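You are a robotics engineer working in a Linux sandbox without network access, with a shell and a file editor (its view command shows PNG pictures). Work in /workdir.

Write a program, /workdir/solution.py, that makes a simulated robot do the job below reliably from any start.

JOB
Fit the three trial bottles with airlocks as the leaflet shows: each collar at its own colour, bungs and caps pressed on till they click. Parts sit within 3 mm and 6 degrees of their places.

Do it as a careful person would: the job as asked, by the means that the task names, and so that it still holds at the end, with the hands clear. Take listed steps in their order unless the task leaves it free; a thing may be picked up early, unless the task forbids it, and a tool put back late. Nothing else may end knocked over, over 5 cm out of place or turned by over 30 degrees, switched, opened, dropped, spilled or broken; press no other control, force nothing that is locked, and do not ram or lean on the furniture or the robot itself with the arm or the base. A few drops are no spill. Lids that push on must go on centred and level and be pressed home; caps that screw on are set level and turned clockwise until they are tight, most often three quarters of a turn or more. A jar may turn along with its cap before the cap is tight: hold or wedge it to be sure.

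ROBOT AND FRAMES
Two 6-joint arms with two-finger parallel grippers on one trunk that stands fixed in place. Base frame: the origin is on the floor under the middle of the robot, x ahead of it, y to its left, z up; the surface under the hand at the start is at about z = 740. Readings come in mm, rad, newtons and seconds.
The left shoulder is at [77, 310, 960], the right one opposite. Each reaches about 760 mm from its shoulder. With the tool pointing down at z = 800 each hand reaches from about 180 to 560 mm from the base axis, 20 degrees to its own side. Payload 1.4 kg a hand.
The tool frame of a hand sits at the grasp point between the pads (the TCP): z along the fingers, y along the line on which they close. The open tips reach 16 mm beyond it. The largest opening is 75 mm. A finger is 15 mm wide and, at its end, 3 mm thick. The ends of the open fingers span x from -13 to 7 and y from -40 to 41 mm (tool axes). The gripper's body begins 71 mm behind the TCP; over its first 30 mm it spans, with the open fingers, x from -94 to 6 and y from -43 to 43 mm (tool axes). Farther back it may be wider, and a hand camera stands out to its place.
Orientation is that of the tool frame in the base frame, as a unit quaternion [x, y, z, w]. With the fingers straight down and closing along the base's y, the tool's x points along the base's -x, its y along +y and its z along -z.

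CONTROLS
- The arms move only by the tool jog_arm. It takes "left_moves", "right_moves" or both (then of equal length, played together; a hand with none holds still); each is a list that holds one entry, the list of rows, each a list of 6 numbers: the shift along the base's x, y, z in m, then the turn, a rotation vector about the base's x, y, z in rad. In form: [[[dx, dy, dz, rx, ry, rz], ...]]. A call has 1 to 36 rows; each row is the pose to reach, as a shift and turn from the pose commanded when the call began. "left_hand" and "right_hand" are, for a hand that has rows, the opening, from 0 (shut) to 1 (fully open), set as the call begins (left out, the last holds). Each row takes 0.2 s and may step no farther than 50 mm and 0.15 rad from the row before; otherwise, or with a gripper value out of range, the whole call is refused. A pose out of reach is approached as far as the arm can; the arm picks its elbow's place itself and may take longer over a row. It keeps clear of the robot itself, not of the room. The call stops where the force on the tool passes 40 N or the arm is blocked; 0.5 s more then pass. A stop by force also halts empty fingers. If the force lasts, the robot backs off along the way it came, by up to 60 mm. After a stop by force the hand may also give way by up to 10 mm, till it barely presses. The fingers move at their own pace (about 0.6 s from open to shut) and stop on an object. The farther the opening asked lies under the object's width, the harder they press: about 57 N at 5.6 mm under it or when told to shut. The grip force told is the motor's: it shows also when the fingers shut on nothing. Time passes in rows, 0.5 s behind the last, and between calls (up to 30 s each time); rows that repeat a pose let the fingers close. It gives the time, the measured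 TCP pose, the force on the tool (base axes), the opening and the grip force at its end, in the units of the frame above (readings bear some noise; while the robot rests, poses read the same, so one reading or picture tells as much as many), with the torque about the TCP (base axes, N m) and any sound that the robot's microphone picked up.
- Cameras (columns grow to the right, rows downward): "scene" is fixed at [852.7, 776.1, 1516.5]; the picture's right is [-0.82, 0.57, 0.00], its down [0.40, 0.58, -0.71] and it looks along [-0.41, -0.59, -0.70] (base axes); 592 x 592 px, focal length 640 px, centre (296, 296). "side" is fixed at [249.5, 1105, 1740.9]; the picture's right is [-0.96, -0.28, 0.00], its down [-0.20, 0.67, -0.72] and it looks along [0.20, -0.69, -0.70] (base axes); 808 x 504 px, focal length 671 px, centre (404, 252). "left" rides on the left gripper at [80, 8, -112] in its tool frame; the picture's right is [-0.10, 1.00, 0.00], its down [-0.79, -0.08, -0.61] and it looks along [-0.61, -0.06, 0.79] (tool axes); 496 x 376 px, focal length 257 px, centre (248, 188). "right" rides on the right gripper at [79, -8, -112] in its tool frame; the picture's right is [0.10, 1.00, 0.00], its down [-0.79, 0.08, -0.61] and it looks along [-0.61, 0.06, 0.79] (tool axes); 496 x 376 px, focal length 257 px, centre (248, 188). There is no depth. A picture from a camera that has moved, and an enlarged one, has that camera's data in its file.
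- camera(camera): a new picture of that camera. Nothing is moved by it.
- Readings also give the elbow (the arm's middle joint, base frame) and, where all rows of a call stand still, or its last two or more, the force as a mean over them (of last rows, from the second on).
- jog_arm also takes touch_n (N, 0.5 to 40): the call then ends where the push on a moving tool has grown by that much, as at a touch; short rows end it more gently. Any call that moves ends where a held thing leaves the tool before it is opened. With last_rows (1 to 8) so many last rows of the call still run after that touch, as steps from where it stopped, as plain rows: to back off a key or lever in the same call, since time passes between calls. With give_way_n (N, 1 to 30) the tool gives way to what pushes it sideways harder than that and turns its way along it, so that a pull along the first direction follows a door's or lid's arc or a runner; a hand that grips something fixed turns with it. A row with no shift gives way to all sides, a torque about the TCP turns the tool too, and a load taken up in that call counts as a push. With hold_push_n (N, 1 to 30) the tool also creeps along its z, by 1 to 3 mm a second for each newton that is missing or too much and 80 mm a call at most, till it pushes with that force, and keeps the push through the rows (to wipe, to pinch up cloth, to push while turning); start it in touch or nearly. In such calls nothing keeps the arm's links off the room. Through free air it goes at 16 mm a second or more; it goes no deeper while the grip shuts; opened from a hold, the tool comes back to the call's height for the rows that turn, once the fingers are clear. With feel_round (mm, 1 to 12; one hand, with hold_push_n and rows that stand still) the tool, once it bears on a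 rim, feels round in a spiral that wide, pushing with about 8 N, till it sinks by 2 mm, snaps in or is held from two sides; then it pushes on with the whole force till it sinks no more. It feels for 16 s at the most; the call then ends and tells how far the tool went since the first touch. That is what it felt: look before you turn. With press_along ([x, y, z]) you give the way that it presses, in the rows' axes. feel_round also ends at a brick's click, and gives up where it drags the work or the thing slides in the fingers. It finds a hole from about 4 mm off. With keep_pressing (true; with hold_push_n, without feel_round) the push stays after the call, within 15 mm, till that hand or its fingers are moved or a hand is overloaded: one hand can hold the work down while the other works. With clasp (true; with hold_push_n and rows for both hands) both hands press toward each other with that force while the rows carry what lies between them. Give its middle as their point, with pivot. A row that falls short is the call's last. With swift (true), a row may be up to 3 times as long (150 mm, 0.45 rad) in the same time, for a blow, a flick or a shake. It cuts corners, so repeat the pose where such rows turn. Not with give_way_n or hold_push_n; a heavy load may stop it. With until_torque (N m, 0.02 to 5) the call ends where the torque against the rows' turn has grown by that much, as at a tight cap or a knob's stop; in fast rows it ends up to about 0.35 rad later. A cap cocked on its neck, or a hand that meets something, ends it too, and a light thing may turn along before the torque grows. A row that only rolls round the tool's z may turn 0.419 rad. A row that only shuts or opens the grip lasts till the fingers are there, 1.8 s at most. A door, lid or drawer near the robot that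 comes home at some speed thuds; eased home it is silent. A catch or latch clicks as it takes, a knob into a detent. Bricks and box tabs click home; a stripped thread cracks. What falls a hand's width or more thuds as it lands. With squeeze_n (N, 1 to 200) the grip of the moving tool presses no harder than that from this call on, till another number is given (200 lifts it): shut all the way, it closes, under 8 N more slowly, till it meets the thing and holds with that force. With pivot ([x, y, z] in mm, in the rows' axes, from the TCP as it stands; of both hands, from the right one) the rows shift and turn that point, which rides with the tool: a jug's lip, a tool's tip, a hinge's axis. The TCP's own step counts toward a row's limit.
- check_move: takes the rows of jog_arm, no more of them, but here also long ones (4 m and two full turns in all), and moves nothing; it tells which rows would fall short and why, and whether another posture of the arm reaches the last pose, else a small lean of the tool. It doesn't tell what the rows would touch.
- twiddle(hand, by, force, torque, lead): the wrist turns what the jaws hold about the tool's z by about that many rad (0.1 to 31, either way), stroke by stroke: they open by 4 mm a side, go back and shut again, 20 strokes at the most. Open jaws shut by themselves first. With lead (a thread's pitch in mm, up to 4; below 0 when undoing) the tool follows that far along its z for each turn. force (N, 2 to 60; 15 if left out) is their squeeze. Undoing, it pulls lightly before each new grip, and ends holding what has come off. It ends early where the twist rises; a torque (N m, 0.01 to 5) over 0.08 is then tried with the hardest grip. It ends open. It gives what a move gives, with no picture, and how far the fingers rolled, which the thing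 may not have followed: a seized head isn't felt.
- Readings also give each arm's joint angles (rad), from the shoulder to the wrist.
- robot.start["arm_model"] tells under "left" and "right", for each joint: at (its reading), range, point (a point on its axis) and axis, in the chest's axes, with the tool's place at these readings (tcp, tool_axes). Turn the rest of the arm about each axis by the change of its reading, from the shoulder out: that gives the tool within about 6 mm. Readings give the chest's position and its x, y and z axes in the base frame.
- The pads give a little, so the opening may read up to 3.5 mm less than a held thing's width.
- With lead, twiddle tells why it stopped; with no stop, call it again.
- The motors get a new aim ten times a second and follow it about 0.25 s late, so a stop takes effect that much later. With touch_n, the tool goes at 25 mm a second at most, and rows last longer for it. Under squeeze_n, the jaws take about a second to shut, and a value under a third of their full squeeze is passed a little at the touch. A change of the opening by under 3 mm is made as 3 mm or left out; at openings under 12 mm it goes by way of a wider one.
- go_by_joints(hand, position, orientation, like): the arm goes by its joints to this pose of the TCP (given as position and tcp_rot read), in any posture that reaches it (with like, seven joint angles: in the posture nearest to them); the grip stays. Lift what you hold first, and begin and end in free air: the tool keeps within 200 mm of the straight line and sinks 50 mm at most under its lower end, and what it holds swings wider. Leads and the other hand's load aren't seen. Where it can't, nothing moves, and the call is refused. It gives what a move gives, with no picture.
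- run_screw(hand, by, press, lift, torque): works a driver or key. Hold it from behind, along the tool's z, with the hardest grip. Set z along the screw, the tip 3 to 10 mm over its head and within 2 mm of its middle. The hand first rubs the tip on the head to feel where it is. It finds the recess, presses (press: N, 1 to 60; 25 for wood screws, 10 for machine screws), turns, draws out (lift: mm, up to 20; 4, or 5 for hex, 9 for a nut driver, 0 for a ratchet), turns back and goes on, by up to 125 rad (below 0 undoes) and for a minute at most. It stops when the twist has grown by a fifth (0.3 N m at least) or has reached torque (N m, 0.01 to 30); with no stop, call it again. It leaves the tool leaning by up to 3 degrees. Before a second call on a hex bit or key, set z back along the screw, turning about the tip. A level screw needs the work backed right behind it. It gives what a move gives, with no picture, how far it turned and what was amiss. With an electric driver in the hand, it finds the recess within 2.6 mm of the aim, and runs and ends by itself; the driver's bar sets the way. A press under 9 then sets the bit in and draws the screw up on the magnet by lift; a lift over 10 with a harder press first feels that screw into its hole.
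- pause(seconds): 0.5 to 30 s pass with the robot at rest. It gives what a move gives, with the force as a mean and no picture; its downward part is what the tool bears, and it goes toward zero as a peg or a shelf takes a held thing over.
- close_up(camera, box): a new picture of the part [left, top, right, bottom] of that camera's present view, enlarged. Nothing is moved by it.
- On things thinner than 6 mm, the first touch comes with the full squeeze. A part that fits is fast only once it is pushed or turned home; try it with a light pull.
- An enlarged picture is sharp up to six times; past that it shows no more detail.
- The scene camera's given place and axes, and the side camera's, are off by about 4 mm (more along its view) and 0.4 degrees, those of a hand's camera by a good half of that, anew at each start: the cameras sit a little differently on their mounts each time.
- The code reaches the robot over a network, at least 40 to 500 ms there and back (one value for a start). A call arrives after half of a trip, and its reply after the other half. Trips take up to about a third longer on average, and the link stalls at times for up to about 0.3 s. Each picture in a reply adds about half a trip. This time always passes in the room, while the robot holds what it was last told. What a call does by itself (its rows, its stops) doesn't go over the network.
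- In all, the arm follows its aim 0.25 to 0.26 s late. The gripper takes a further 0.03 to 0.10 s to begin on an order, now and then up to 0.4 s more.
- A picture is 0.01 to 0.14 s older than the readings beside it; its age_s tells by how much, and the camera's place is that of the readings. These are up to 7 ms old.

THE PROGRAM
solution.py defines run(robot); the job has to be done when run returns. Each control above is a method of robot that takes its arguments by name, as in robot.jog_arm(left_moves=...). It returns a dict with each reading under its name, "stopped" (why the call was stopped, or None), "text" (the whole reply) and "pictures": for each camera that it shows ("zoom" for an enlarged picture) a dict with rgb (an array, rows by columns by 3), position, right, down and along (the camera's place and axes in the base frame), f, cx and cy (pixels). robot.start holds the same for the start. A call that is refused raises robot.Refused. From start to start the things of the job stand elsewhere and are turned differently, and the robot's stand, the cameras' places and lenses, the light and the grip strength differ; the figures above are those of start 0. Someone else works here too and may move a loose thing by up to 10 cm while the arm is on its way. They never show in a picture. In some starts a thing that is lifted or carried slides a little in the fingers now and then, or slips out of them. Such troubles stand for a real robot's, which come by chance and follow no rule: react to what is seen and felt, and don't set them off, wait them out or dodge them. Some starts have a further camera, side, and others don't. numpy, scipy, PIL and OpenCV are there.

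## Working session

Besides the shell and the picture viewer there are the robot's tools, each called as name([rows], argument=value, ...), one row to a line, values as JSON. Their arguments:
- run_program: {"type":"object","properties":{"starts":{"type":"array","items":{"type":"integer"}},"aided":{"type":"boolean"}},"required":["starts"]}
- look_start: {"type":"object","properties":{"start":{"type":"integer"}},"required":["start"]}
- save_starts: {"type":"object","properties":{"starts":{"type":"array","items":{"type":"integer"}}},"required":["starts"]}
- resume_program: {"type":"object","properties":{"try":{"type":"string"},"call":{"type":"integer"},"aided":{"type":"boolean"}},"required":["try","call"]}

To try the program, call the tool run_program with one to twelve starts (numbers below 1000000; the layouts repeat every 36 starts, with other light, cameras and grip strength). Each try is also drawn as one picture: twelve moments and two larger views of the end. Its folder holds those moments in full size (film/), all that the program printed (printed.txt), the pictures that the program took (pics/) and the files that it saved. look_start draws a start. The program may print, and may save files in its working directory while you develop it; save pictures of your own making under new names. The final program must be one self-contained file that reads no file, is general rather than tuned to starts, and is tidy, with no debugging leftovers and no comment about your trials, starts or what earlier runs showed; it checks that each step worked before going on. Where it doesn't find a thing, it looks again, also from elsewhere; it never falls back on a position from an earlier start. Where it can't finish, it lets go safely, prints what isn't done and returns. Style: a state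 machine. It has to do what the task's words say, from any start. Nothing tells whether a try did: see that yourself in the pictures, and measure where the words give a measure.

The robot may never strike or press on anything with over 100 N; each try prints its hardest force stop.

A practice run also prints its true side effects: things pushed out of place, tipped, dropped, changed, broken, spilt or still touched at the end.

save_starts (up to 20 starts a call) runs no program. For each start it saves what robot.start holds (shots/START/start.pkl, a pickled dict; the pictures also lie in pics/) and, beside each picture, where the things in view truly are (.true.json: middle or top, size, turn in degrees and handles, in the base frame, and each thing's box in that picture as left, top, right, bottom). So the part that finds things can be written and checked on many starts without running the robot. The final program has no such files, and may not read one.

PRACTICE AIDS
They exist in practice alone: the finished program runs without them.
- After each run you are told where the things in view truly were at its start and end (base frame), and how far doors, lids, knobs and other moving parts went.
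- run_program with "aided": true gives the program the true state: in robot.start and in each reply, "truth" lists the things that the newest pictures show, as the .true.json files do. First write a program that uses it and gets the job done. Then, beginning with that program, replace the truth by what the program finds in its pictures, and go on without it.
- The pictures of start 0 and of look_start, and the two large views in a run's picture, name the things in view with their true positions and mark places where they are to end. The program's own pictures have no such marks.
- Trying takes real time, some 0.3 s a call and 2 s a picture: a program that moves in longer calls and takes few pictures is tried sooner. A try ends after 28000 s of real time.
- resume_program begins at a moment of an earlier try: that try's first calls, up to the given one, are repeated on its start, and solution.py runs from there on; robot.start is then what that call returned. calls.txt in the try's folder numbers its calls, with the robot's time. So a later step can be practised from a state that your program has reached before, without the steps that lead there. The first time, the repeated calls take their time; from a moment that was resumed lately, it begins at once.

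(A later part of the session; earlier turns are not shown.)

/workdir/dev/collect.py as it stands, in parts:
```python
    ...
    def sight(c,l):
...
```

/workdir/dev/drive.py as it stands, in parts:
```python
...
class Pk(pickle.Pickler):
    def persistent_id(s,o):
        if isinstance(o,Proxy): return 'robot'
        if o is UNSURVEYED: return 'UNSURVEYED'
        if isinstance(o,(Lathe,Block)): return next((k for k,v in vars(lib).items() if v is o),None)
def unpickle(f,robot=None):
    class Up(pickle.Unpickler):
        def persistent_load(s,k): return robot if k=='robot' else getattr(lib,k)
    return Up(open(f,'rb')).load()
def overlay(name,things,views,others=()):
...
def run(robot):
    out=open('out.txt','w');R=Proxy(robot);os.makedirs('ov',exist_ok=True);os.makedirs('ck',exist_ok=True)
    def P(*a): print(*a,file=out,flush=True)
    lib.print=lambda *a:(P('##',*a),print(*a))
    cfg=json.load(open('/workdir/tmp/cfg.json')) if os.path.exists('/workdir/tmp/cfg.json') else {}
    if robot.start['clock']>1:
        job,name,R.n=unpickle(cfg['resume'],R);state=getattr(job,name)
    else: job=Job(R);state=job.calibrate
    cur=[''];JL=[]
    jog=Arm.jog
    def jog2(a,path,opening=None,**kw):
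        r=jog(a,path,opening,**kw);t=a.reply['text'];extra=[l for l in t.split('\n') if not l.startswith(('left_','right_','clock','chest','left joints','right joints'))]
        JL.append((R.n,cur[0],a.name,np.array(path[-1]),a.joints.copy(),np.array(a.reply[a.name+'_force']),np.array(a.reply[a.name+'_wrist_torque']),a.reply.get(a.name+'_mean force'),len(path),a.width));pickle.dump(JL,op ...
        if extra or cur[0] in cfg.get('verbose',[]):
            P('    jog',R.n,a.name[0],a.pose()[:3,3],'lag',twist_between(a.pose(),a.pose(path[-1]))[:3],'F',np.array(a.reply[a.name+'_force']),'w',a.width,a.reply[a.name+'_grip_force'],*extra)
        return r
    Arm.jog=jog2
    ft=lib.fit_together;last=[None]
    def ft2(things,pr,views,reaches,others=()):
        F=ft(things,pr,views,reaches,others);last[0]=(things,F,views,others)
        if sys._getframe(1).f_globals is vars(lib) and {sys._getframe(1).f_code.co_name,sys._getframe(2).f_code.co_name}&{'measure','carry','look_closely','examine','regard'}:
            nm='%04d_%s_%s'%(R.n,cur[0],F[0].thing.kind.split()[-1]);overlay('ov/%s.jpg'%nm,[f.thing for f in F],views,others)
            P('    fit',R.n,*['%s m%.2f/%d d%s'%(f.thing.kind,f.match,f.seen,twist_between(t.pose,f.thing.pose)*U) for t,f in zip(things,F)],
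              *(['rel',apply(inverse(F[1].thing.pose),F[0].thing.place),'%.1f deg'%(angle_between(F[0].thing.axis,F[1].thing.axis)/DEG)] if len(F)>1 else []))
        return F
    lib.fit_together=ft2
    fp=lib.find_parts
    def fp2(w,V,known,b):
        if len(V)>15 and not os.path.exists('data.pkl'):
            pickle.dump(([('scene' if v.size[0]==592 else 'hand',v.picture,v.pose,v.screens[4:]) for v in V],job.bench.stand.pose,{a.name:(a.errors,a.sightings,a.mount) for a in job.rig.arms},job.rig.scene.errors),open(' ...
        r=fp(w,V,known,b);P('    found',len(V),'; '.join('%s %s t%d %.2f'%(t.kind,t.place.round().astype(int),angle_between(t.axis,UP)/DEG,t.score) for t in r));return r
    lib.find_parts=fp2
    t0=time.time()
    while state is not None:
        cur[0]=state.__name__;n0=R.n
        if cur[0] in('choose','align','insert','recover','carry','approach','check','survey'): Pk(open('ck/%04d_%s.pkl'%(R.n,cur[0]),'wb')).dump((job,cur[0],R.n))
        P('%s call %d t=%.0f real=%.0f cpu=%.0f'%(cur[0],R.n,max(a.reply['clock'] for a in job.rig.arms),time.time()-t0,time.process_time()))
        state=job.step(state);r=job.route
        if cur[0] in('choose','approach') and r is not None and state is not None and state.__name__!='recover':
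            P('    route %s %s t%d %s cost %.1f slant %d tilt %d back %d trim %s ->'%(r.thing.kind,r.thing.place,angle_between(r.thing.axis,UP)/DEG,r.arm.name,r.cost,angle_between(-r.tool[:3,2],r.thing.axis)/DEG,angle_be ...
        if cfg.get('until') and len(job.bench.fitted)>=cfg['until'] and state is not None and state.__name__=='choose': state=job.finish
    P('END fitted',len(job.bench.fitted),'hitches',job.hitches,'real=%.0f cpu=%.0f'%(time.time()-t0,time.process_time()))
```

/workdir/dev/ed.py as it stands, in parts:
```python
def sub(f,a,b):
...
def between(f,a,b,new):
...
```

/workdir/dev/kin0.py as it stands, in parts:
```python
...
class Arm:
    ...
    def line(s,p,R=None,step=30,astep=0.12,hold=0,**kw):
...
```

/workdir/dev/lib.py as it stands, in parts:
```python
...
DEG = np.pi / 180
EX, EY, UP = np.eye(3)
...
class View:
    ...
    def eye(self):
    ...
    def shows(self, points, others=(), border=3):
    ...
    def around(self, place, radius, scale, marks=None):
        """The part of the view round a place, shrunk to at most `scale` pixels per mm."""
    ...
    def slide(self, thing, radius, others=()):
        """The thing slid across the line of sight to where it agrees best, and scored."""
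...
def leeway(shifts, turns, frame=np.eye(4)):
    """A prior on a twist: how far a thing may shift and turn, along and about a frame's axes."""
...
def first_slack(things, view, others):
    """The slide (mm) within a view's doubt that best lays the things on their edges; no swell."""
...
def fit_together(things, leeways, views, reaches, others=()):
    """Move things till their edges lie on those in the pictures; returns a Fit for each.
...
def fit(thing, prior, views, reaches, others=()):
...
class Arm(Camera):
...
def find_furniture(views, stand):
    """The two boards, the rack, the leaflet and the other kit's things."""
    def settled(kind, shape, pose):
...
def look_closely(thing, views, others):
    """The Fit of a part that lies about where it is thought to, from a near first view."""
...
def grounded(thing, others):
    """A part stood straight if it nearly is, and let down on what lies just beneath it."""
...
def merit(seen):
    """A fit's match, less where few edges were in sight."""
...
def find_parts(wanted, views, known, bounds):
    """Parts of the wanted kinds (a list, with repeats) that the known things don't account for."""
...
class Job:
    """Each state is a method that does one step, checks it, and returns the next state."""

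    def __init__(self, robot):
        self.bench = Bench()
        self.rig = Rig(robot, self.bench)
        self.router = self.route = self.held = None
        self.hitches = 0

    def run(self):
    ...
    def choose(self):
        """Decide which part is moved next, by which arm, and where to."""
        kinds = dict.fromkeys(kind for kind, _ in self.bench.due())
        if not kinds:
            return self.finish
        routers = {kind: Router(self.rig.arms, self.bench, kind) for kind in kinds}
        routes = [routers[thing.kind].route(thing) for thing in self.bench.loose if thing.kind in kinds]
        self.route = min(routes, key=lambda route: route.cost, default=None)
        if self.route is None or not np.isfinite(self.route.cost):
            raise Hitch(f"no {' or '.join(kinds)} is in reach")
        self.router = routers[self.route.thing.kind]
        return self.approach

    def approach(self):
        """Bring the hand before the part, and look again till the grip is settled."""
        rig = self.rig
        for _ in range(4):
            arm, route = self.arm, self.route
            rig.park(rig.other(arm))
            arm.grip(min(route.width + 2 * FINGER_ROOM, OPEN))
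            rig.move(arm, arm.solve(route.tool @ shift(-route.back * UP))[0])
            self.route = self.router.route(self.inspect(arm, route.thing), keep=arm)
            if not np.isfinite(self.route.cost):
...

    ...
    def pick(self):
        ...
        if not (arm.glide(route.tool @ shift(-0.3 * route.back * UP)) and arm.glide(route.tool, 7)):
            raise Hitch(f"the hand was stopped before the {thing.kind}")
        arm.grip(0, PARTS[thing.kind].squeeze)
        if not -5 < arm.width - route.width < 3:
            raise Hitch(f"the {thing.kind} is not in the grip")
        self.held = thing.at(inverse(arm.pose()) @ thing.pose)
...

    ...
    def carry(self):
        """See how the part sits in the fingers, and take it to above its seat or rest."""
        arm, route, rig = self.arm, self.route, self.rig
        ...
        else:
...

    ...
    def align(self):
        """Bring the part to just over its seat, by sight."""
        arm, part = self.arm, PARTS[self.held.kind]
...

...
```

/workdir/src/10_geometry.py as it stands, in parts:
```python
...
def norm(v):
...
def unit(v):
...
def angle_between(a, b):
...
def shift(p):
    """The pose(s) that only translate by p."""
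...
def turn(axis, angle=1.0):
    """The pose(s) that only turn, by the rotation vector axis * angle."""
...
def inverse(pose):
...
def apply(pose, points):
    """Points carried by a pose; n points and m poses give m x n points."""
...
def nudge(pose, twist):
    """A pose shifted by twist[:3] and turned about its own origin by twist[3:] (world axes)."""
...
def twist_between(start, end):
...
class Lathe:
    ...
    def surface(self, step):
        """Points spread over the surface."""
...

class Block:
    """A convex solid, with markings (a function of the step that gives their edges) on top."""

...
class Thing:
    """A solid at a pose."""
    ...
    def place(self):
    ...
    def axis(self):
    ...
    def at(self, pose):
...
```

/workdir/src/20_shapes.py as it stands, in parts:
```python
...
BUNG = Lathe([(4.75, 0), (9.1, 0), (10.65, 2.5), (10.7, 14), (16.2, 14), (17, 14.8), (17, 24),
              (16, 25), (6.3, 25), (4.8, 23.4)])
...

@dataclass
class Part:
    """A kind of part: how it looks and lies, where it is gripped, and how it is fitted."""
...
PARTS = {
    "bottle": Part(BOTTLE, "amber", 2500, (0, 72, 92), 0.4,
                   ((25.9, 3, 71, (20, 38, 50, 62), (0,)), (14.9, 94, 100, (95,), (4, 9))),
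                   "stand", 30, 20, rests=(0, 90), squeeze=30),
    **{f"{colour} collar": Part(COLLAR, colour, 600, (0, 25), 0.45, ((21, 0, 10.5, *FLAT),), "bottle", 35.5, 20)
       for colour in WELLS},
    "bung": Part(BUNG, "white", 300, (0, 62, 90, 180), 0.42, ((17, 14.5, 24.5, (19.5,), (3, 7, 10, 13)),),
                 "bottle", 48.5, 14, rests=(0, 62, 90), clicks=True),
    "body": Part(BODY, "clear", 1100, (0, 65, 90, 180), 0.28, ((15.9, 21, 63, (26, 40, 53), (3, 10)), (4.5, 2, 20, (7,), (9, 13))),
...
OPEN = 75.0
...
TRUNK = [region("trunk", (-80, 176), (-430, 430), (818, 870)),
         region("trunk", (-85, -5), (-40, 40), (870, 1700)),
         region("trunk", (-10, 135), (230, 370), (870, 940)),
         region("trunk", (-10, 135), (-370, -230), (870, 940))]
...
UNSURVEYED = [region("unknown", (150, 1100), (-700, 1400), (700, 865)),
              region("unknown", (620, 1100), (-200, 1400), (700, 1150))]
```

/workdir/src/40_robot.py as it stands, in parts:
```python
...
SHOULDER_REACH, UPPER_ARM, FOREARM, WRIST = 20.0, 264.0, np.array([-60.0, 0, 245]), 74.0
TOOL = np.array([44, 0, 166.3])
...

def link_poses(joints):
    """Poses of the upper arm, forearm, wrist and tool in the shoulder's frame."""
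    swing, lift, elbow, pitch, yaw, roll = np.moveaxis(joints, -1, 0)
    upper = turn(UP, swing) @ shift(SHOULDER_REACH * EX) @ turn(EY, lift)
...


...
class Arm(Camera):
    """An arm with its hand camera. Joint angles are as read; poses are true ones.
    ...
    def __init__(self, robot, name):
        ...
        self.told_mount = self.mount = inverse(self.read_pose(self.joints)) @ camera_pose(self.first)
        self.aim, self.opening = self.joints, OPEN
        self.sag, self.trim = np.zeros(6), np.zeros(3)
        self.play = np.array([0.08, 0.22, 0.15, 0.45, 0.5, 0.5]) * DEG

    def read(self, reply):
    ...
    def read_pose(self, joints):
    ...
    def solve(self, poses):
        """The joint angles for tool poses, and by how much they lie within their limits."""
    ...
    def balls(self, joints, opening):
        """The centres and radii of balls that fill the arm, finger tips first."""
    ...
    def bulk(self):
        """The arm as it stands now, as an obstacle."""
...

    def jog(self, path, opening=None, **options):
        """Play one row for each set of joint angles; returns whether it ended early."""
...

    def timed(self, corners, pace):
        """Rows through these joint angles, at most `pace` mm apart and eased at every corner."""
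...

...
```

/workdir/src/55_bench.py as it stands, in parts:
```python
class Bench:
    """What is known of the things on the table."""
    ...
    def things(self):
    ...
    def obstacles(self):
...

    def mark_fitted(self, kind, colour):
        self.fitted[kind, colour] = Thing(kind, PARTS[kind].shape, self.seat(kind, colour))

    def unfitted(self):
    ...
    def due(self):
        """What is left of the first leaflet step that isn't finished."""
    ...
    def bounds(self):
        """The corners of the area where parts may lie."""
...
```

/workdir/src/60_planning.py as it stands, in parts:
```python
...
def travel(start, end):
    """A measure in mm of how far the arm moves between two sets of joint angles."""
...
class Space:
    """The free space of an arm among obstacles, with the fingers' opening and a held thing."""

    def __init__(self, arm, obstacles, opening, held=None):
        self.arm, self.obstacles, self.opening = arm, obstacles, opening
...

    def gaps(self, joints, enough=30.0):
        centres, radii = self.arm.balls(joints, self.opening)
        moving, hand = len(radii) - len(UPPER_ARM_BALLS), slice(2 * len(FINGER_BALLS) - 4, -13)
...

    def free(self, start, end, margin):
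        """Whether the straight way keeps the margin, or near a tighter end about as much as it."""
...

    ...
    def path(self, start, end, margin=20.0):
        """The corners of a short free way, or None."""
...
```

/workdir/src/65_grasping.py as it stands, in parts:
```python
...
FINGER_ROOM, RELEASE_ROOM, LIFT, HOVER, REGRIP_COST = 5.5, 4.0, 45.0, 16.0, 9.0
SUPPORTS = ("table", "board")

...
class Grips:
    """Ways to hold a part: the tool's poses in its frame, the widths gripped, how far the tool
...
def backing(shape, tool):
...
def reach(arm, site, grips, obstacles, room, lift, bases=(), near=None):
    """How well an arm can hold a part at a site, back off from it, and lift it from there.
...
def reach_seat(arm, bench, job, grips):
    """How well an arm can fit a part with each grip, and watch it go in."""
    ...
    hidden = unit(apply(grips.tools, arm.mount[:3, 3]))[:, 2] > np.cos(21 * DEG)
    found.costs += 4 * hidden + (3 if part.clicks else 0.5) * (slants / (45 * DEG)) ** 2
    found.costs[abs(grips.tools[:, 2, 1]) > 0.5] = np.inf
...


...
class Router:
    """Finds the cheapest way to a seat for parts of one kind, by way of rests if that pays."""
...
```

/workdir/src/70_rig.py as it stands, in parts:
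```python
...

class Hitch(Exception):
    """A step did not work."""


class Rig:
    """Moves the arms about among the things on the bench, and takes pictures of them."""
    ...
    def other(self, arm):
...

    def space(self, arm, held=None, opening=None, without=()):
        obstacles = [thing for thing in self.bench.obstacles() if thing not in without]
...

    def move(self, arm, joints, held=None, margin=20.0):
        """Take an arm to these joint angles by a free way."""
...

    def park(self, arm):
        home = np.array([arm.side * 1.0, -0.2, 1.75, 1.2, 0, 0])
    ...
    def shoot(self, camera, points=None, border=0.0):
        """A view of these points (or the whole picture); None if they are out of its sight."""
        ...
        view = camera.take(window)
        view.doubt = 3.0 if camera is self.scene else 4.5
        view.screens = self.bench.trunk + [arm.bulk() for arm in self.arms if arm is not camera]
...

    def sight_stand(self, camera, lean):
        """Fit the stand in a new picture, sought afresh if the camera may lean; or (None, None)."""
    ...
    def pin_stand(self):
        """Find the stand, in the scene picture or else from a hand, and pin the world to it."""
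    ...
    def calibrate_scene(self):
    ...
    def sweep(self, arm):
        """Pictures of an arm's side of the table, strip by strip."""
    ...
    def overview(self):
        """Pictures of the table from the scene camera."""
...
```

```bash
cd /workdir/dev; cat > e.py <<'E'
from ed import *
# --- geometry
sub('10_geometry.py','''class Block:''','''class Squashed:
    """A soft solid, flattened along a direction to a share of its width."""

    def __init__(self, shape, direction, share):
        self.shape, self.matrix = shape, np.eye(3) - (1 - share) * np.outer(direction, direction)
        self.bound, self.step, self.corners = shape.bound, shape.step, shape.corners

    def edges(self, eye, step):
        points, tangents = self.shape.edges(eye @ inverse(self.matrix), step)
        return points @ self.matrix, unit(tangents @ self.matrix)

    def hides(self, points, eye):
        return self.shape.hides(points @ inverse(self.matrix), eye @ inverse(self.matrix))


class Block:''')
# --- arm
sub('40_robot.py','''

def link_poses''','''COMPLIANCE = np.array([0.2, 0.2, 0.24, 3.0, 4.8, 4.8]) * DEG  # per N m


class Hitch(Exception):
    """A step did not work."""


def link_poses''')
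sub('70_rig.py','''class Hitch(Exception):
    """A step did not work."""


''','')
sub('40_robot.py','''        self.aim, self.opening = self.joints, OPEN
        self.sag, self.trim = np.zeros(6), np.zeros(3)
''','''        self.aim, self.adrift, self.trim = self.joints, True, np.zeros(3)
        self.held, self.held_width, self.snaps = None, 0.0, 0
''')
between('40_robot.py','    def jog(','    def timed(','''    def load(self):
        """The held part, where it is now."""
        return self.held.at(self.pose() @ self.held.pose)

    def jog(self, path, **options):
        """Play one row for each set of joint angles; returns whether all were played."""
        for first in range(0, len(path), 36):
            start, piece = self.read_pose(self.aim), np.array(path[first:first + 36])
            rows = [(twist_between(start, pose) * [1e-3, 1e-3, 1e-3, 1, 1, 1]).tolist()
                    for pose in self.read_pose(piece)]
            self.read(self.robot.jog_arm(**{f"{self.name}_moves": [rows]}, **options))
            self.snaps += "snap" in self.reply["text"]
            stopped = self.reply["stopped"] or "out of reach" in self.reply["text"]
            self.aim, self.adrift = (self.joints, True) if stopped else (piece[-1], self.adrift)
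            if self.held is not None and self.width < 0.7 * self.held_width:
                kind, self.held = self.held.kind, None
                raise Hitch(f"the {kind} slipped out of the grip")
            if stopped:
                return False
        return True

''')
between('40_robot.py','    def go(',None,'''    def go(self, corners, pace=42.0, touching=False):
        """Move through joint angles, aiming past the last by the friction's lag.

        A move that ends in free air shows where the motors' aim truly lies, and what the lag is.
        """
        corners = [self.joints] + list(corners)
        heading = np.tanh((corners[-1] - corners[-2]) / (0.12 * DEG))
        aim = corners[-1] + self.play * heading
        if not self.jog(self.timed([self.aim] + corners[1:-1] + [aim], pace) + [aim]):
            return False
        missed = corners[-1] - self.joints
        if touching:
            return True
        if self.adrift:
            self.aim, self.adrift = self.aim - missed, False
        elif pace < 12:
            missed = np.clip(missed, -DEG, DEG) * heading ** 2
            self.aim = self.aim - 0.4 * missed
            self.play = np.clip(self.play + 0.1 * missed * heading, 0.03 * DEG, DEG)
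        return True

    def glide(self, pose, pace=14.0, touching=False):
        """Move the tool straight to a pose; returns whether the move was played through."""
        start = self.pose()
        twist = twist_between(start, pose)
        shares = np.linspace(0, 1, int(norm(twist[:3]) / 25) + 2)[1:]
        joints, room = self.solve(np.array([nudge(start, share * twist) for share in shares]))
        return room.min() > -0.02 and self.go(joints, pace, touching)

    def short_of(self, pose):
        """The way from where the tool is to a pose."""
        return pose[:3, 3] - self.pose()[:3, 3]

    def settle(self, pose, tolerance):
        """Glide to a pose in free air, and again while the tool stays off it."""
        for _ in range(3):
            if not self.glide(pose, 8):
                return False
            if norm(self.short_of(pose)) < tolerance:
                break
        return True

    def leaning_aim(self, tip, force):
        """The aim at which a point of the tool, held where it is, pushes with a force."""
        levers = (apply(self.pose(self.joints + 1e-4 * np.eye(6)), tip) - apply(self.pose(), tip)) / 1e-4
        return self.aim + COMPLIANCE * (levers @ force) * 1e-3

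    def grip(self, opening, squeeze=200):
        """Set the fingers, with the aim eased so that the arm stays where it is."""
        if opening > 0:
            self.held = None
        eased = self.aim + np.clip(self.joints - self.aim, -self.play, self.play)
        self.jog([eased], squeeze_n=squeeze, **{f"{self.name}_hand": min(float(opening) / OPEN, 1.0)})
''')
# --- rig
between('70_rig.py','    def space(','    def park(','''    def space(self, arm):
        return Space(arm, self.bench.obstacles() + [self.other(arm).bulk()])

    def move(self, arm, joints):
        """Take an arm to these joint angles by a free way."""
        for _ in range(2):
            space = self.space(arm)
            way = space.path(arm.joints, joints, 20) or space.path(arm.joints, joints, 9)
            if way is None:
                raise Hitch(f"the {arm.name} arm has no free way")
            if arm.go(way):
                return
        raise Hitch(f"the {arm.name} arm was stopped on its way")

    def bring(self, arm, pose):
        """Take an arm's tool to a pose by a free way, with the other arm parked."""
        self.park(self.other(arm))
        self.move(arm, arm.solve(pose)[0])

    def withdraw(self, arm):
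        """Draw a hand away from whatever it is near, by the straight way that gains most room."""
        space, pose = self.space(arm), arm.pose()
        if space.gaps(arm.joints[None])[0] < 15 or arm.adrift:
            back = -pose[:3, 2]
            ways = np.array([shift(np.outer((10, 25, 40), way)) @ pose for way in (back, UP, unit(back + UP))])
            joints, room = arm.solve(ways)
            merits = [space.gaps(way).sum() for way in joints] - 1000 * (room.min(1) < 0)
            arm.glide(ways[merits.argmax(), -1], 8)

''')
sub('70_rig.py','''    def sight_stand(''','''    def pair(self, arm, points, border):
        """A hand's view of these points, which sets the frame, and the scene camera's."""
        own = self.shoot(arm, points, border)
        if own is None:
            raise Hitch(f"the work is out of the {arm.name} hand's sight")
        own.doubt = 0.05
        far = self.shoot(self.scene, points, border + 6)
        return [own] if far is None else [own, far]

    def sight_stand(''')
sub('70_rig.py',"view.doubt = 3.0 if camera is self.scene else 4.5","view.doubt = 4.0 if camera is self.scene else 4.5")
between('60_planning.py','    def __init__(self, arm, obstacles','    def gaps(','''    def __init__(self, arm, obstacles):
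        self.arm, self.obstacles, held = arm, obstacles, arm.held
        self.load = np.zeros((0, 3)) if held is None else apply(held.pose, held.shape.surface(9))

''')
sub('60_planning.py','self.arm.balls(joints, self.opening)','self.arm.balls(joints, self.arm.width)')
sub('60_planning.py',"among obstacles, with the fingers' opening and a held thing.","among obstacles, with its fingers as they are and what it holds.")
sub('60_planning.py','margin=20.0):','margin):')
# --- grasping
sub('65_grasping.py','''@dataclass
class Reach:''','''def held_grip(arm):
    """The one grip that an arm has on its part."""
    tool = inverse(arm.held.pose)
    width = max(arm.held_width + 1, arm.width)
    return Grips(tool[None], np.array([width]), np.array([backing(arm.held.shape, tool)]), np.zeros(1))


def fingertip(tool):
    """The point between the finger tips that is lowest in a pose of the tool."""
    return np.array([np.clip(-60 * tool[2, 0], -7, 6.5), 0, 16])


def presses_for(shape):
    """Ways to set the finger tips on the middle of a part's top."""
    slants = np.arange(-54, 55, 6) * DEG
    tools = np.array([shift(shape.height / 2 * UP) @ tool @ shift(-fingertip(tool))
                      for tool in turn(EY, np.pi + slants)])
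    wrist_levers = apply(tools, -TOOL - WRIST * UP)[:, 0]
    return Grips(tools, np.full(len(tools), PRESS_OPENING), np.full(len(tools), 40.0), abs(wrist_levers) / 15)


@dataclass
class Reach:''')
sub('65_grasping.py','SUPPORTS = ','PRESS_OPENING = 18.0\nSUPPORTS = ')
sub('65_grasping.py',"(3 if part.clicks else 0.5) * (slants","0.7 * (slants")
E
python3 e.py
cat > ../src/75_looking.py <<'E'
# ---------------------------------------------------------------------------------------------
# Close looks at the work in hand
# ---------------------------------------------------------------------------------------------

def solid(things):
    """Those things whose shapes are known well enough to tell what they hide."""
    return [thing for thing in things if thing.kind != "kit"]


def pinched(part):
    """A part in the tool's frame, centred and set straight as flat fingers do it."""
    across = part.axis[1]
    lean = np.cross(part.axis, np.sign(across) * EY if abs(across) > 0.8 else unit(part.axis * [1, 0, 1]))
    return part.at(nudge(part.pose, np.r_[-part.place[1] * EY, lean]))


def as_seen(arm):
    """The held part where it is now, flattened as much as the fingers' opening shows."""
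    load = arm.load()
    if load.kind == "bung" and abs(arm.held.axis[1]) < 0.5:
        load.shape = Squashed(BUNG, arm.held.pose[1, :3], np.clip((arm.width + 0.7) / (2 * BUNG.radius), 0.5, 1))
    return load


def in_fingers(arm, shifts, turn_about_y):
    """A prior on a held part: it may slide between the fingers and turn about their line."""
    return leeway((shifts, 0.4, shifts), np.array([0.7 * DEG, turn_about_y, 0.7 * DEG]), arm.pose())


def regard(arm, view):
    """Find anew how the held part sits in the fingers; returns how sure that is."""
    arm.held = pinched(arm.held)
    load, tool = as_seen(arm), arm.pose()
    pivot, towards = tool @ shift(10 * UP), unit(view.eye - load.place)
    guesses = [load.at(shift(nearer * towards) @ pivot @ turn(EY, angle) @ inverse(pivot) @ load.pose)
               for angle in np.array([0, -7, 7, -15, 15, -26, 26]) * DEG for nearer in (0, -4, 4)]
    coarse = view.around(load.place, load.shape.bound + 25, 45 / load.shape.bound)
    guesses = sorted((coarse.slide(guess, 9) for guess in guesses), key=lambda guess: -guess.score)[:3]
    guesses = [load] + [load.at(tool @ pinched(guess.at(inverse(tool) @ guess.pose)).pose) for guess in guesses]
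    seen = max((fit(guess, in_fingers(arm, 3, 6 * DEG), [view], (2, 1.5, 1, 1, 0.7, 0.5)) for guess in guesses),
               key=merit)
    arm.held = arm.held.at(inverse(tool) @ seen.thing.pose)
    return merit(seen)


def sight_loose(rig, arm, thing):
    """A loose part as it truly lies. A small difference is put down to the arm's error."""
    others = solid(other for other in rig.bench.things() if other is not thing)
    seen = look_closely(thing, rig.pair(arm, thing.corners, 22), others)
    if merit(seen) < PARTS[thing.kind].sure:
        raise Hitch(f"the {thing.kind} is not where it was")
    found = grounded(seen.thing, others)
    moved = (found.place - thing.place) * [1, 1, 0]
    if norm(moved) < 10:
        found = found.at(shift(-moved) @ found.pose)
    arm.trim = arm.trim + found.place - seen.thing.place
    return found


def sight_base(rig, arm, job, base, afresh):
    """Fit the held part and its base together; returns the base as this arm sees it."""
    load = arm.load()
    views = rig.pair(arm, np.vstack([load.corners, load.corners - (PARTS[job[0]].depth + 25) * UP]), 10)
    others = [thing for thing in rig.bench.fitted.values() if thing is not rig.bench.base(*job)]
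    if afresh:
        regard(arm, views[0])
        coarse = views[0].around(load.place - 30 * UP, load.shape.bound + 45, 1.5)
        base = coarse.slide(base, 9, others + [arm.load()])
    reaches = (3, 2, 1.5, 1, 0.7, 0.5) if afresh else (1.5, 1, 0.7, 0.5)
    load, base = fit_together([as_seen(arm), base], [in_fingers(arm, 1.5, 3 * DEG), leeway(3, DEG)],
                              views, reaches, others)
    arm.held = arm.held.at(inverse(arm.pose()) @ load.thing.pose)
    if merit(base) < 0.2:
        raise Hitch(f"the {base.thing.kind} for the {job[0]} is not where it was")
    return base.thing


def sight_seated(rig, arm, job, base):
    """Fit a part that has been let go on its seat together with its base; returns both Fits."""
    bench = rig.bench
    part = Thing(job[0], PARTS[job[0]].shape, bench.seat_on(base, job))
    views = rig.pair(arm, np.vstack([part.corners, part.corners - 20 * UP]), 12)
    others = [thing for key, thing in bench.fitted.items() if key != job and thing is not bench.base(*job)]
    views[0].doubt = 3.0
    slid = shift(views[0].pose[:3, :2] @ first_slack([part, base], views[0], others)[:2])
    views[0].doubt = 0.05
    return fit_together([part.at(slid @ part.pose), base.at(slid @ base.pose)], [leeway(3, 4 * DEG), leeway(3, DEG)],
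                        views, (2.5, 2, 1.5, 1, 0.7, 0.5), others)
E
cat > ../src/80_job.py <<'E'
# ---------------------------------------------------------------------------------------------
# The job, as a state machine
# ---------------------------------------------------------------------------------------------

MOST_STEPS, MOST_HITCHES_IN_A_ROW = 900, 3
PRESS_FORCES = (12, 20, 28, 36, 45, 55)


class Job:
    """Each state is a method that does one step, checks it, and returns the next state."""

    def __init__(self, robot):
        self.bench = Bench()
        self.rig = Rig(robot, self.bench)
        self.refusal = robot.Refused
        self.router = self.route = self.arm = self.base = self.origin = None
        self.hitches = self.tries = 0

    def run(self):
        state = self.calibrate
        for _ in range(MOST_STEPS):
            state = self.step(state)
            if state is None:
                return
        self.finish()

    def step(self, state):
        try:
            return state()
        except (Hitch, self.refusal) as hitch:
            print(f"Trying again: {hitch}.")
            self.hitches += 1
            return self.recover if self.hitches < MOST_HITCHES_IN_A_ROW else self.finish

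    def calibrate(self):
        rig = self.rig
        for arm in rig.arms:
            rig.park(arm)
        rig.pin_stand()
        rig.calibrate_scene()
        for arm in rig.arms:
            rig.calibrate(arm)
            rig.park(arm)
        offset = shift(np.mean([arm.errors[6:9] for arm in rig.arms], axis=0))
        self.bench.trunk = [thing.at(offset @ thing.pose) for thing in TRUNK]
        return self.survey

    def survey(self):
        rig, bench = self.rig, self.bench
        views = rig.sweep(rig.arms[0]) + rig.sweep(rig.arms[1]) + rig.overview()
        if bench.furniture is UNSURVEYED:
            bench.furniture = find_furniture(views, bench.stand)
        bench.loose = []
        bench.loose = find_parts([kind for kind, _ in bench.unfitted()], views, bench.things(), bench.bounds())
        return self.choose

    def choose(self):
        """Decide which part is moved next, by which arm, and where to."""
        for arm in self.rig.arms:
            arm.trim = np.zeros(3)
        kinds = dict.fromkeys(kind for kind, _ in self.bench.due())
        if not kinds:
            return self.finish
        routers = {kind: Router(self.rig.arms, self.bench, kind) for kind in kinds}
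        routes = [routers[thing.kind].route(thing) for thing in self.bench.loose if thing.kind in kinds]
        route = min(routes, key=lambda route: route.cost, default=None)
        if route is None or not np.isfinite(route.cost):
            raise Hitch(f"no {' or '.join(kinds)} is in reach")
        self.route, self.router = route, routers[route.thing.kind]
        return self.approach

    def approach(self):
        """Bring the hand before the part, and look again till the grip is settled."""
        rig, loose = self.rig, self.bench.loose
        for _ in range(4):
            route = self.route
            arm = self.arm = route.arm
            arm.grip(route.width + 2 * FINGER_ROOM)
            rig.bring(arm, route.tool @ shift(-route.back * UP))
            thing = loose[loose.index(route.thing)] = sight_loose(rig, arm, route.thing)
            self.route = self.router.route(thing, keep=arm)
            if not np.isfinite(self.route.cost):
                raise Hitch(f"the {thing.kind} can't be gripped")
            ready = arm.solve(self.route.tool @ shift(-self.route.back * UP))[0]
            if self.route.arm is arm and travel(arm.joints, ready) < 25 and self.route.width == route.width:
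                return self.pick
        raise Hitch(f"the {thing.kind} would not stay in place")

    def pick(self):
        arm, route, thing = self.arm, self.route, self.route.thing
        before = route.tool @ shift((4 - route.back + 30) * UP)
        if not (arm.settle(before, 1.5) and arm.glide(route.tool, 7, touching=True)):
            raise Hitch(f"the hand was stopped before the {thing.kind}")
        if arm.short_of(route.tool) @ route.tool[:3, 2] > 4:
            raise Hitch(f"the fingers did not get round the {thing.kind}")
        arm.grip(0, PARTS[thing.kind].squeeze)
        if not -6 < arm.width - route.width < 3:
            raise Hitch(f"the {thing.kind} is not in the grip")
        arm.held, arm.held_width = pinched(thing.at(inverse(arm.pose()) @ thing.pose)), arm.width
        self.bench.loose.remove(thing)
        self.origin, self.tries, arm.snaps = thing.pose, 0, 0
        if not arm.glide(shift(LIFT * UP) @ arm.pose()):
            raise Hitch(f"the {thing.kind} could not be lifted")
        arm.trim = np.zeros(3)
        return self.carry

    def carry(self):
        """See how the part sits in the fingers, and take it to above its seat or rest."""
        arm, route, rig = self.arm, self.route, self.rig
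        view = rig.shoot(arm, arm.load().corners, 10) or rig.shoot(arm)
        view.doubt = 0.05
        regard(arm, view)
        grip, part = held_grip(arm), PARTS[arm.held.kind]
        if route.job is None:
            found, height = reach(arm, route.rest, grip, self.bench.obstacles(), RELEASE_ROOM, LIFT), LIFT - 14
        else:
            found, height = reach_seat(arm, self.bench, route.job, grip), part.depth - part.drop + HOVER
        if not np.isfinite(found.costs[0]):
            raise Hitch(f"the {arm.held.kind} sits badly in the grip")
        route.tool, route.back = found.tools[0], grip.backs[0]
        rig.bring(arm, shift((height + 14) * UP) @ route.tool)
        arm.glide(shift(height * UP) @ route.tool, 7)
        if route.job is None:
            return self.put_down
        self.base = self.bench.base(*route.job)
        return self.align

    def goal(self):
        """The tool's pose that seats the held part on its base as seen, and the way up from it."""
        seat, load = self.bench.seat_on(self.base, self.route.job), self.arm.load()
        seated = nudge(load.pose, np.r_[seat[:3, 3] - load.place, np.cross(load.axis, seat[:3, 2])])
        return seated @ inverse(self.arm.held.pose), seat[:3, 2]

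    def align(self):
        """Bring the part to just over its seat, by sight."""
        arm, part = self.arm, PARTS[self.arm.held.kind]
        for look in range(5):
            self.base = sight_base(self.rig, arm, self.route.job, self.base, afresh=look == 0)
            tool, up = self.goal()
            foot = apply(arm.held.pose, -part.shape.height / 2 * UP)
            off = apply(arm.pose(), foot) - apply(tool, foot)
            if look and norm(np.cross(off, up)) < 0.6 + 0.2 * look and angle_between(arm.load().axis, up) < 2 * DEG:
                break
            arm.glide(shift((part.depth + 7 - look) * up) @ tool, 5)
        return self.insert

    def insert(self):
        """Lower the part into its seat, stage by stage; if it is held up, lift it and aim again."""
        arm, part = self.arm, PARTS[self.arm.held.kind]
        tool, up = self.goal()
        end = part.drop + 1.5 * part.clicks
        for height in np.linspace(part.depth - 6, end, int((part.depth - end) / 9) + 1)[:-1].tolist() + [end]:
            target = shift(height * up) @ tool
            if not arm.glide(target, 4, touching=True) or arm.short_of(target) @ up < -3:
                self.tries += 1
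                arm.glide(shift((part.depth + 12) * up) @ tool, 6)
                if self.tries > 2:
                    raise Hitch(f"the {arm.held.kind} would not go in")
                return self.align
        return self.release

    def release(self):
        arm, job = self.arm, self.route.job
        arm.grip(self.route.width + 2 * RELEASE_ROOM)
        self.bench.mark_fitted(*job)
        arm.glide(arm.pose() @ shift(-self.route.back * UP))
        return self.press if PARTS[job[0]].clicks and not arm.snaps else self.check

    def press(self):
        """Press a bung or cap home with the finger tips, straight down, till it clicks."""
        bench, job = self.bench, self.route.job
        part, options = bench.fitted[job], []
        presses = presses_for(part.shape)
        for arm in self.rig.arms:
            found = reach(arm, part.pose, presses, [thing for thing in bench.obstacles() if thing is not part], 0, 20,
                          near=arm.joints if arm is self.arm else None)
            costs = found.costs + presses.costs + 3 * (arm is not self.arm)
            options.append((costs.min(), arm, inverse(part.pose) @ found.tools[costs.argmin()]))
        cost, arm, touch = min(options, key=lambda option: option[0])
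        if not np.isfinite(cost):
            raise Hitch(f"the {part.kind} can't be pressed")
        self.arm = arm
        self.rig.bring(arm, shift(32 * UP) @ part.pose @ touch)
        arm.grip(PRESS_OPENING)
        seen, base = sight_seated(self.rig, arm, job, bench.base(*job))
        tool, self.base = shift(seen.thing.place - part.place) @ part.pose @ touch, base.thing
        arm.settle(shift(8 * UP) @ tool, 1.5)
        arm.glide(shift(-UP) @ tool, 4, touching=True)
        arm.snaps = 0
        for aim in [arm.leaning_aim(fingertip(tool), -force * UP) for force in PRESS_FORCES]:
            if not arm.jog(arm.timed([arm.aim, aim], 8) + [aim]) or arm.snaps:
                break
        arm.glide(shift(32 * UP) @ tool, 8)
        if not arm.snaps:
            raise Hitch(f"the {part.kind} did not click")
        return self.check

    def check(self):
        """Look whether the part sits as it should."""
        job = self.route.job
        seen, base = sight_seated(self.rig, self.arm, job, self.base)
        self.hitches = 0
        return self.choose

    def put_down(self):
        arm, route = self.arm, self.route
        arm.glide(shift(8 * UP) @ route.tool, 8)
        arm.glide(shift(-2 * UP) @ route.tool, 3, touching=True)
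        self.bench.loose.append(arm.held.at(route.rest))
        arm.grip(route.width + 2 * RELEASE_ROOM)
        arm.glide(arm.pose() @ shift(-route.back * UP))
        return self.choose

    def recover(self):
        return None

    def finish(self):
        for arm in self.rig.arms:
            self.rig.park(arm)


def run(robot):
    Job(robot).run()
E
cat > e.py <<'E'
from ed import *
sub('55_bench.py','''    def mark_fitted(''','''    def seat_on(self, base, job):
        """The seat for a job on its base, given where that base is seen to be."""
        return base.pose @ inverse(self.base(*job).pose) @ self.seat(*job)

    def mark_fitted(''')
sub('20_shapes.py','"bottle", 48.5, 14,','"bottle", 49.5, 13,')
D='/workdir/dev/drive.py'
between(D,'    jog=Arm.jog','    ft=lib','''    jog=Arm.jog
    def jog2(a,path,**kw):
        try: return jog(a,path,**kw)
        finally:
            t=a.reply['text'];extra=[l for l in t.split('\\n') if not l.startswith(('left_','right_','clock','chest','left joints','right joints','stops so far'))]
            if extra or cur[0] in cfg.get('verbose',[]):
                P('    jog',R.n,a.name[0],a.pose()[:3,3],'lag',twist_between(a.pose(),a.pose(path[-1]))[:3],'F',np.array(a.reply[a.name+'_force']),'w',a.width,a.reply[a.name+'_grip_force'],*extra)
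    Arm.jog=jog2
    go=Arm.go
    def go2(a,corners,pace=42.0,touching=False):
        q0=a.joints;pl=a.play.copy();r=go(a,corners,pace,touching)
        JL.append((R.n,cur[0],a.name,q0,np.array(corners),a.joints.copy(),a.aim.copy(),pl,pace,touching,r));pickle.dump(JL,open('jogs.pkl','wb'));return r
    Arm.go=go2
    rg=lib.regard
    def rg2(a,view):
        h=a.held;m=rg(a,view);P('    regard',R.n,h.kind,'m%.2f'%m,'d',twist_between(h.pose,a.held.pose)*U)
        if cur[0]=='carry': overlay('ov/%04d_regard.jpg'%R.n,[lib.as_seen(a)],[view])
        return m
    lib.regard=rg2
''')
sub(D,"{'measure','carry','look_closely','examine','regard'}","{'sight_base','look_closely','sight_seated'}")
sub(D,"if sys._getframe(1).f_globals is vars(lib) and {sys._getframe(1).f_code.co_name,sys._getframe(2).f_code.co_name}&","if {sys._getframe(1).f_code.co_name,sys._getframe(2).f_code.co_name if len(things)==1 and sys._getframe(2).f_code.co_name=='look_closely' else ''}&")
sub(D,"'choose','align','insert','recover','carry','approach','check','survey'","'choose','align','insert','recover','carry','press','check','survey'")
sub(D,"job,name,R.n=unpickle(cfg['resume'],R);state=getattr(job,name)","job,name,R.n=unpickle(cfg['resume'],R);state=getattr(job,name);exec(cfg.get('patch',''))")
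sub(D,"        if o is UNSURVEYED:","        if isinstance(o,type) and o.__name__=='Refused': return 'refused'\n        if o is UNSURVEYED:")
sub(D,"return robot if k=='robot' else","return robot if k=='robot' else getattr(robot,'Refused',KeyError) if k=='refused' else")
E
python3 e.py
cat > /workdir/tmp/cfg.json <<'E'
{"verbose":["pick","insert","release","press"],"resume":"/workdir/runs/017_start7/ck/0215_choose.pkl",
"patch":"job.refusal=R.Refused\nfor a in job.rig.arms: a.held=None;a.adrift=True;a.snaps=0\nfor k in job.bench.fitted: job.bench.mark_fitted(*k)"}
E
./use.sh drive 1500; python3 -c "import drive"
```

```text
(no output)
```

resume_program(try="017_start7", call=215)

```text
start 7: the program ran to its end; ended at 480 s after 75 calls; force stops 0; side effects: none; picture: runs/022_start7/film.png
truly, at the start (base frame, mm): trial bottle stand middle [473.0, 154.0, 755.0], turned -78.0 degrees; amber bottle middle [613.0, 531.0, 800.0], turned -95.0 degrees; red collar middle [532.0, 464.0, 755.0], turned -4.0 degrees; airlock body middle [515.0, -179.0, 781.0], turned -145.0 degrees; airlock bell middle [449.0, -17.0, 763.0], turned 164.0 degrees; amber bottle middle [648.0, 450.0, 800.0], turned 104.0 degrees; yellow collar middle [514.0, 377.0, 755.0], turned -95.0 degrees; airlock body middle [667.0, -225.0, 771.0], turned 88.0 degrees; airlock bell middle [445.0, -129.0, 763.0], turned 156.0 degrees; amber bottle middle [623.0, 341.0, 800.0], turned -140.0 degrees; green collar middle [541.0, 551.0, 755.0], turned -126.0 degrees; airlock body middle [677.0, -178.0, 771.0], turned 177.0 degrees; airlock bell middle [654.0, -31.0, 753.0], turned -172.0 degrees; bung middle [429.0, 536.0, 763.0], turned 90.0 degrees; airlock cap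 middle [359.0, -55.0, 745.0], turned -34.0 degrees; bung middle [442.0, 464.0, 763.0], turned -95.0 degrees
truly, at the end (base frame, mm): trial bottle stand middle [473.0, 154.0, 755.0], turned -78.0 degrees; amber bottle middle [460.0, 238.0, 800.0], turned -127.0 degrees; red collar middle [461.0, 237.0, 835.0], turned 39.0 degrees; airlock body middle [515.0, -179.0, 781.0], turned -145.0 degrees; airlock bell middle [449.0, -17.0, 763.0], turned 164.0 degrees; amber bottle middle [493.0, 73.0, 800.0], turned 110.0 degrees; yellow collar middle [478.0, 154.0, 835.0], turned 117.0 degrees; airlock body middle [667.0, -225.0, 771.0], turned 88.0 degrees; airlock bell middle [445.0, -129.0, 763.0], turned 156.0 degrees; amber bottle middle [478.0, 155.0, 800.0], turned -158.0 degrees; green collar middle [493.0, 73.0, 835.0], turned -159.0 degrees; airlock body middle [677.0, -178.0, 771.0], turned 177.0 degrees; airlock bell middle [654.0, -31.0, 753.0], turned -172.0 degrees; bung middle [460.0, 238.0, 850.0], turned -17.0 degrees; airlock cap middle [359.0, -55.0, 745.0], turned -34.0 degrees; bung middle [473.0, 374.0, 762.0], turned -99.0 degrees
Trying again: the bung is not where it was.
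```

```bash
cd /workdir; cat runs/022_start7/out.txt | cut -c1-190
```

```text
choose call 215 t=385 real=0 cpu=0
    route bung [426.8 533.9 762.1] t0 left cost 0.6 slant 0 tilt 0 back 48 trim [0. 0. 0.] -> ('bung', 'red')
approach call 215 t=385 real=0 cpu=1
    fit 219 bung m0.74/726 d[-0.  -0.   0.  -0.   0.   0.2]
    route bung [426.8 533.9 762. ] t0 left cost 0.7 slant 0 tilt 0 back 48 trim [3.5 0.5 0.2] -> ('bung', 'red')
pick call 219 t=391 real=4 cpu=1
    jog 220 l [425.1 533.8 787.3] lag [ 0.3  1.4 -2. ] F [-0.1  0.7  3.5] w 44.5 0.0
    jog 221 l [427.1 532.5 789.9] lag [-1.1 -0.6  0.2] F [ 1.9  1.3 -0.5] w 44.5 0.2
    jog 222 l [427.2 535.1 791.6] lag [-3.3 -0.2 -2.1] F [-1.7 -0.6  1.6] w 44.5 0.0
    jog 223 l [427.6 533.3 775.6] lag [-0.4 -1.1 -4.6] F [-0.9  1.4  2.3] w 44.5 0.1
    jog 224 l [426.5 531.1 775.3] lag [1.1 2.2 0.2] F [5.8 3.6 0.8] w 33.0 7.2
    jog 225 l [428.  531.1 823.3] lag [-1.5 -0.1  2. ] F [ 1.   0.6 -4.3] w 30.9 8.1
carry call 225 t=402 real=10 cpu=1
    regard 226 bung m0.72 d [-0.9 -0.1 -0.2 -0.  -0.6  0. ]
align call 228 t=408 real=16 cpu=2
    regard 230 bung m0.65 d [ 2.9 -0.8 -1.5 -0.6  1.3  0. ]
    fit 230 bung m0.63/359 d[ 0.  -0.6 -0.7 -0.5 -0.1 -0.1] bottle m0.49/1166 d[ 0.1 -1.   0.5 -0.3  0.  -0. ] rel [ 0.7 -0.3 77.9] 0.9 deg
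    fit 233 bung m0.71/362 d[ 0.   0.4 -0.1  0.4  0.4 -0. ] bottle m0.34/1091 d[-0.   0.9 -0.2  0.3  0.4  0. ] rel [-1.2  0.1 68.1] 0.4 deg
    fit 236 bung m0.68/363 d[ 0.3  0.   0.1 -0.2 -0.   0. ] bottle m0.48/1071 d[ 0.1 -0.1  0.7 -0.3 -0.3 -0. ] rel [ 0.5  1.4 68.7] 0.3 deg
    fit 239 bung m0.69/357 d[-0.2 -0.4  0.4 -0.  -0.1  0. ] bottle m0.50/1051 d[ 0.4 -0.4  0.3 -0.1 -0.  -0. ] rel [ 0.   0.2 69.2] 0.4 deg
insert call 239 t=414 real=26 cpu=3
    jog 240 l [459.8 236.4 867.9] lag [ 0.1 -1.9 -3.6] F [-8.1  2.2 -1.2] w 33.3 13.1
    jog 241 l [459.2 236.  862.9] lag [ 0.6 -0.8 -3.6] F [0.1 0.  2.9] w 33.3 13.4
release call 241 t=418 real=30 cpu=3
    jog 242 l [460.  234.8 863. ] lag [-0.4  0.9 -1.2] F [-4.6  1.7 -1.7] w 42.2 0.0
    jog 243 l [459.9 236.7 914.9] lag [-0.2 -1.3  2. ] F [ 0.  -0.5 -3.2] w 42.2 0.0
press call 243 t=422 real=32 cpu=3
    jog 244 l [459.4 232.6 912.8] lag [ 1.7 -2.8 -0.2] F [ 8.9 -1.6  1.2] w 42.2 0.0
    jog 245 l [460.9 232.7 913.6] lag [-1.1 -0.7 -1.2] F [-0.2 -1.  -0.1] w 18.4 0.0
    fit 247 bung m0.78/688 d[-0.9  0.8  1.9 -0.3 -0.   0. ] bottle m0.42/763 d[-0.7  0.7  1.7  0.6  0.3  0. ] rel [-0.7 -0.3 49.7] 1.0 deg
    jog 248 l [459.7 232.9 887.6] lag [ 1.2  0.2 -3.6] F [-0.6  0.7  3.2] w 18.4 0.1
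    jog 249 l [458.6 232.2 879.5] lag [ 2.3  0.5 -4.4] F [-3.6  0.   3.5] w 18.4 0.0
    jog 250 l [458.  232.4 876.9] lag [ -2.9  -1.  -11.5] F [ 1.9 -0.1 19.3] w 18.4 0.7
    jog 251 l [455.8 233.1 874.2] lag [ -4.8  -2.5 -15.1] F [ 1.   0.  26.3] w 18.4 0.1
    jog 252 l [454.7 232.9 869.2] lag [ -7.7  -3.1 -16.3] F [-2.8 -0.2 26.7] w 18.4 0.3 heard: snap
    jog 253 l [459.7 232.5 914.7] lag [0.2 1.4 1.4] F [ 1.2 -0.3 -3.8] w 18.4 0.1
check call 253 t=436 real=45 cpu=3
    fit 255 bung m0.77/688 d[-0.8 -0.3 -0.1 -0.9 -0.4  0. ] bottle m0.50/783 d[-0.4 -0.7 -0.9 -0.4 -0.3 -0. ] rel [-0.1 -0.1 50.3] 0.5 deg
choose call 255 t=436 real=46 cpu=4
    route bung [345.2 353.4 752.5] t0 left cost 0.6 slant 11 tilt 12 back 51 trim [0. 0. 0.] -> ('bung', 'yellow')
approach call 255 t=436 real=47 cpu=4
    fit 259 bung m0.72/733 d[-0.1 -0.   0.1  0.1 -0.   0.2]
    route bung [345.2 353.4 752.5] t0 left cost 0.7 slant 11 tilt 11 back 51 trim [ 3.7 -0.5  0. ] -> ('bung', 'yellow')
pick call 259 t=441 real=51 cpu=4
    jog 260 l [340.7 352.2 782.7] lag [-1.3 -0.2 -1.4] F [-2.2 -2.1  2.2] w 45.2 0.1
    jog 261 l [344.2 353.5 765.5] lag [-1.3 -1.2 -1.6] F [ 1.2 -1.7  2.9] w 45.2 0.0
    jog 262 l [345.6 353.7 765.9] lag [-2.9 -0.5 -1.1] F [-1.7 -1.1  3.4] w 31.6 5.6
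    jog 263 l [348.  352.9 812.5] lag [-1.8  0.8  1. ] F [ 0.4  0.8 -3.9] w 30.3 9.4
carry call 263 t=449 real=56 cpu=4
    regard 264 bung m0.71 d [ 1.8 -0.  -0.2  0.1  0.1  0.1]
align call 266 t=454 real=62 cpu=5
    regard 268 bung m0.69 d [-0.1 -0.4 -0.4 -0.1  0.3  0.1]
    fit 268 bung m0.65/533 d[-0.1 -0.   0.1 -0.1  0.1 -0. ] bottle m0.47/1213 d[ 0.6 -0.4  0.5  0.  -0.1  0. ] rel [ 0.6 -0.1 78.8] 0.4 deg
    fit 271 bung m0.64/523 d[-0.2  0.3  0.1 -0.1  0.1  0. ] bottle m0.50/1122 d[ 0.3  0.2  0.7  0.1 -0.1  0. ] rel [ 0.   0.3 69.9] 0.2 deg
insert call 271 t=456 real=67 cpu=6
    jog 272 l [478.6 151.7 868.7] lag [ 1.6  1.3 -2.9] F [-3.2  0.9  3.2] w 33.3 13.3
    jog 273 l [478.8 151.3 863.4] lag [ 1.4  1.9 -3.1] F [-3.7  0.5  2.8] w 33.3 13.9
release call 273 t=460 real=73 cpu=6
    jog 274 l [479.9 150.8 864. ] lag [-0.5  1.  -1.4] F [-8.7  2.7 -1.2] w 42.2 0.0
    jog 275 l [469.  154.1 916. ] lag [-1.  -0.1  3.5] F [ 0.3  0.3 -3.8] w 42.2 0.1
press call 275 t=464 real=76 cpu=6
    jog 276 l [480.9 150.8 910.5] lag [-2.4 -0.4 -0.8] F [-9.8  2.8 -3.2] w 42.2 0.0
    jog 277 l [480.6 151.2 911.6] lag [-0.5 -0.2 -0.6] F [ 2.5 -1.2  2.2] w 18.4 0.1
    fit 279 bung m0.75/687 d[-0.   0.7  0.3 -0.2 -0.1  0. ] bottle m0.50/847 d[-0.1  0.4 -1.6 -0.2  0.  -0. ] rel [-0.1  0.1 51.5] 0.1 deg
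    jog 280 l [480.  151.9 887.9] lag [ 1.4 -0.3 -3.5] F [-0.6 -1.3  2.1] w 18.4 0.0
    jog 281 l [479.8 152.4 879.4] lag [ 1.6 -0.7 -3.9] F [-4.4  0.   2.2] w 18.4 0.1
    jog 282 l [479.7 152.7 877. ] lag [ -3.5   0.4 -12.5] F [-6.   1.  16.5] w 18.4 0.1
    jog 283 l [477.2 152.3 873.5] lag [ -4.7   1.8 -16.2] F [-1.8 -0.4 25.6] w 18.4 0.2 heard: snap
    jog 284 l [482.3 152.1 914.2] lag [-1.7  1.2  1.9] F [ 7.2 -2.3 -0.2] w 18.4 0.1
check call 284 t=475 real=87 cpu=6
    fit 286 bung m0.76/688 d[-0.4  0.5  1.1 -0.1 -0.3  0. ] bottle m0.55/758 d[-0.2  0.7  0.3  0.2 -0.   0. ] rel [ 0.1 -0.2 50.3] 0.3 deg
choose call 286 t=475 real=89 cpu=6
    route bung [440.  460.9 762. ] t0 left cost 1.3 slant 12 tilt 12 back 55 trim [0. 0. 0.] -> ('bung', 'green')
approach call 286 t=475 real=89 cpu=6
    fit 290 bung m0.15/736 d[-0.5 -0.3  0.4 -0.7  0.  -0. ]
## Trying again: the bung is not where it was.
recover call 290 t=480 real=93 cpu=7
END fitted 8 hitches 1 real=93 cpu=7
```

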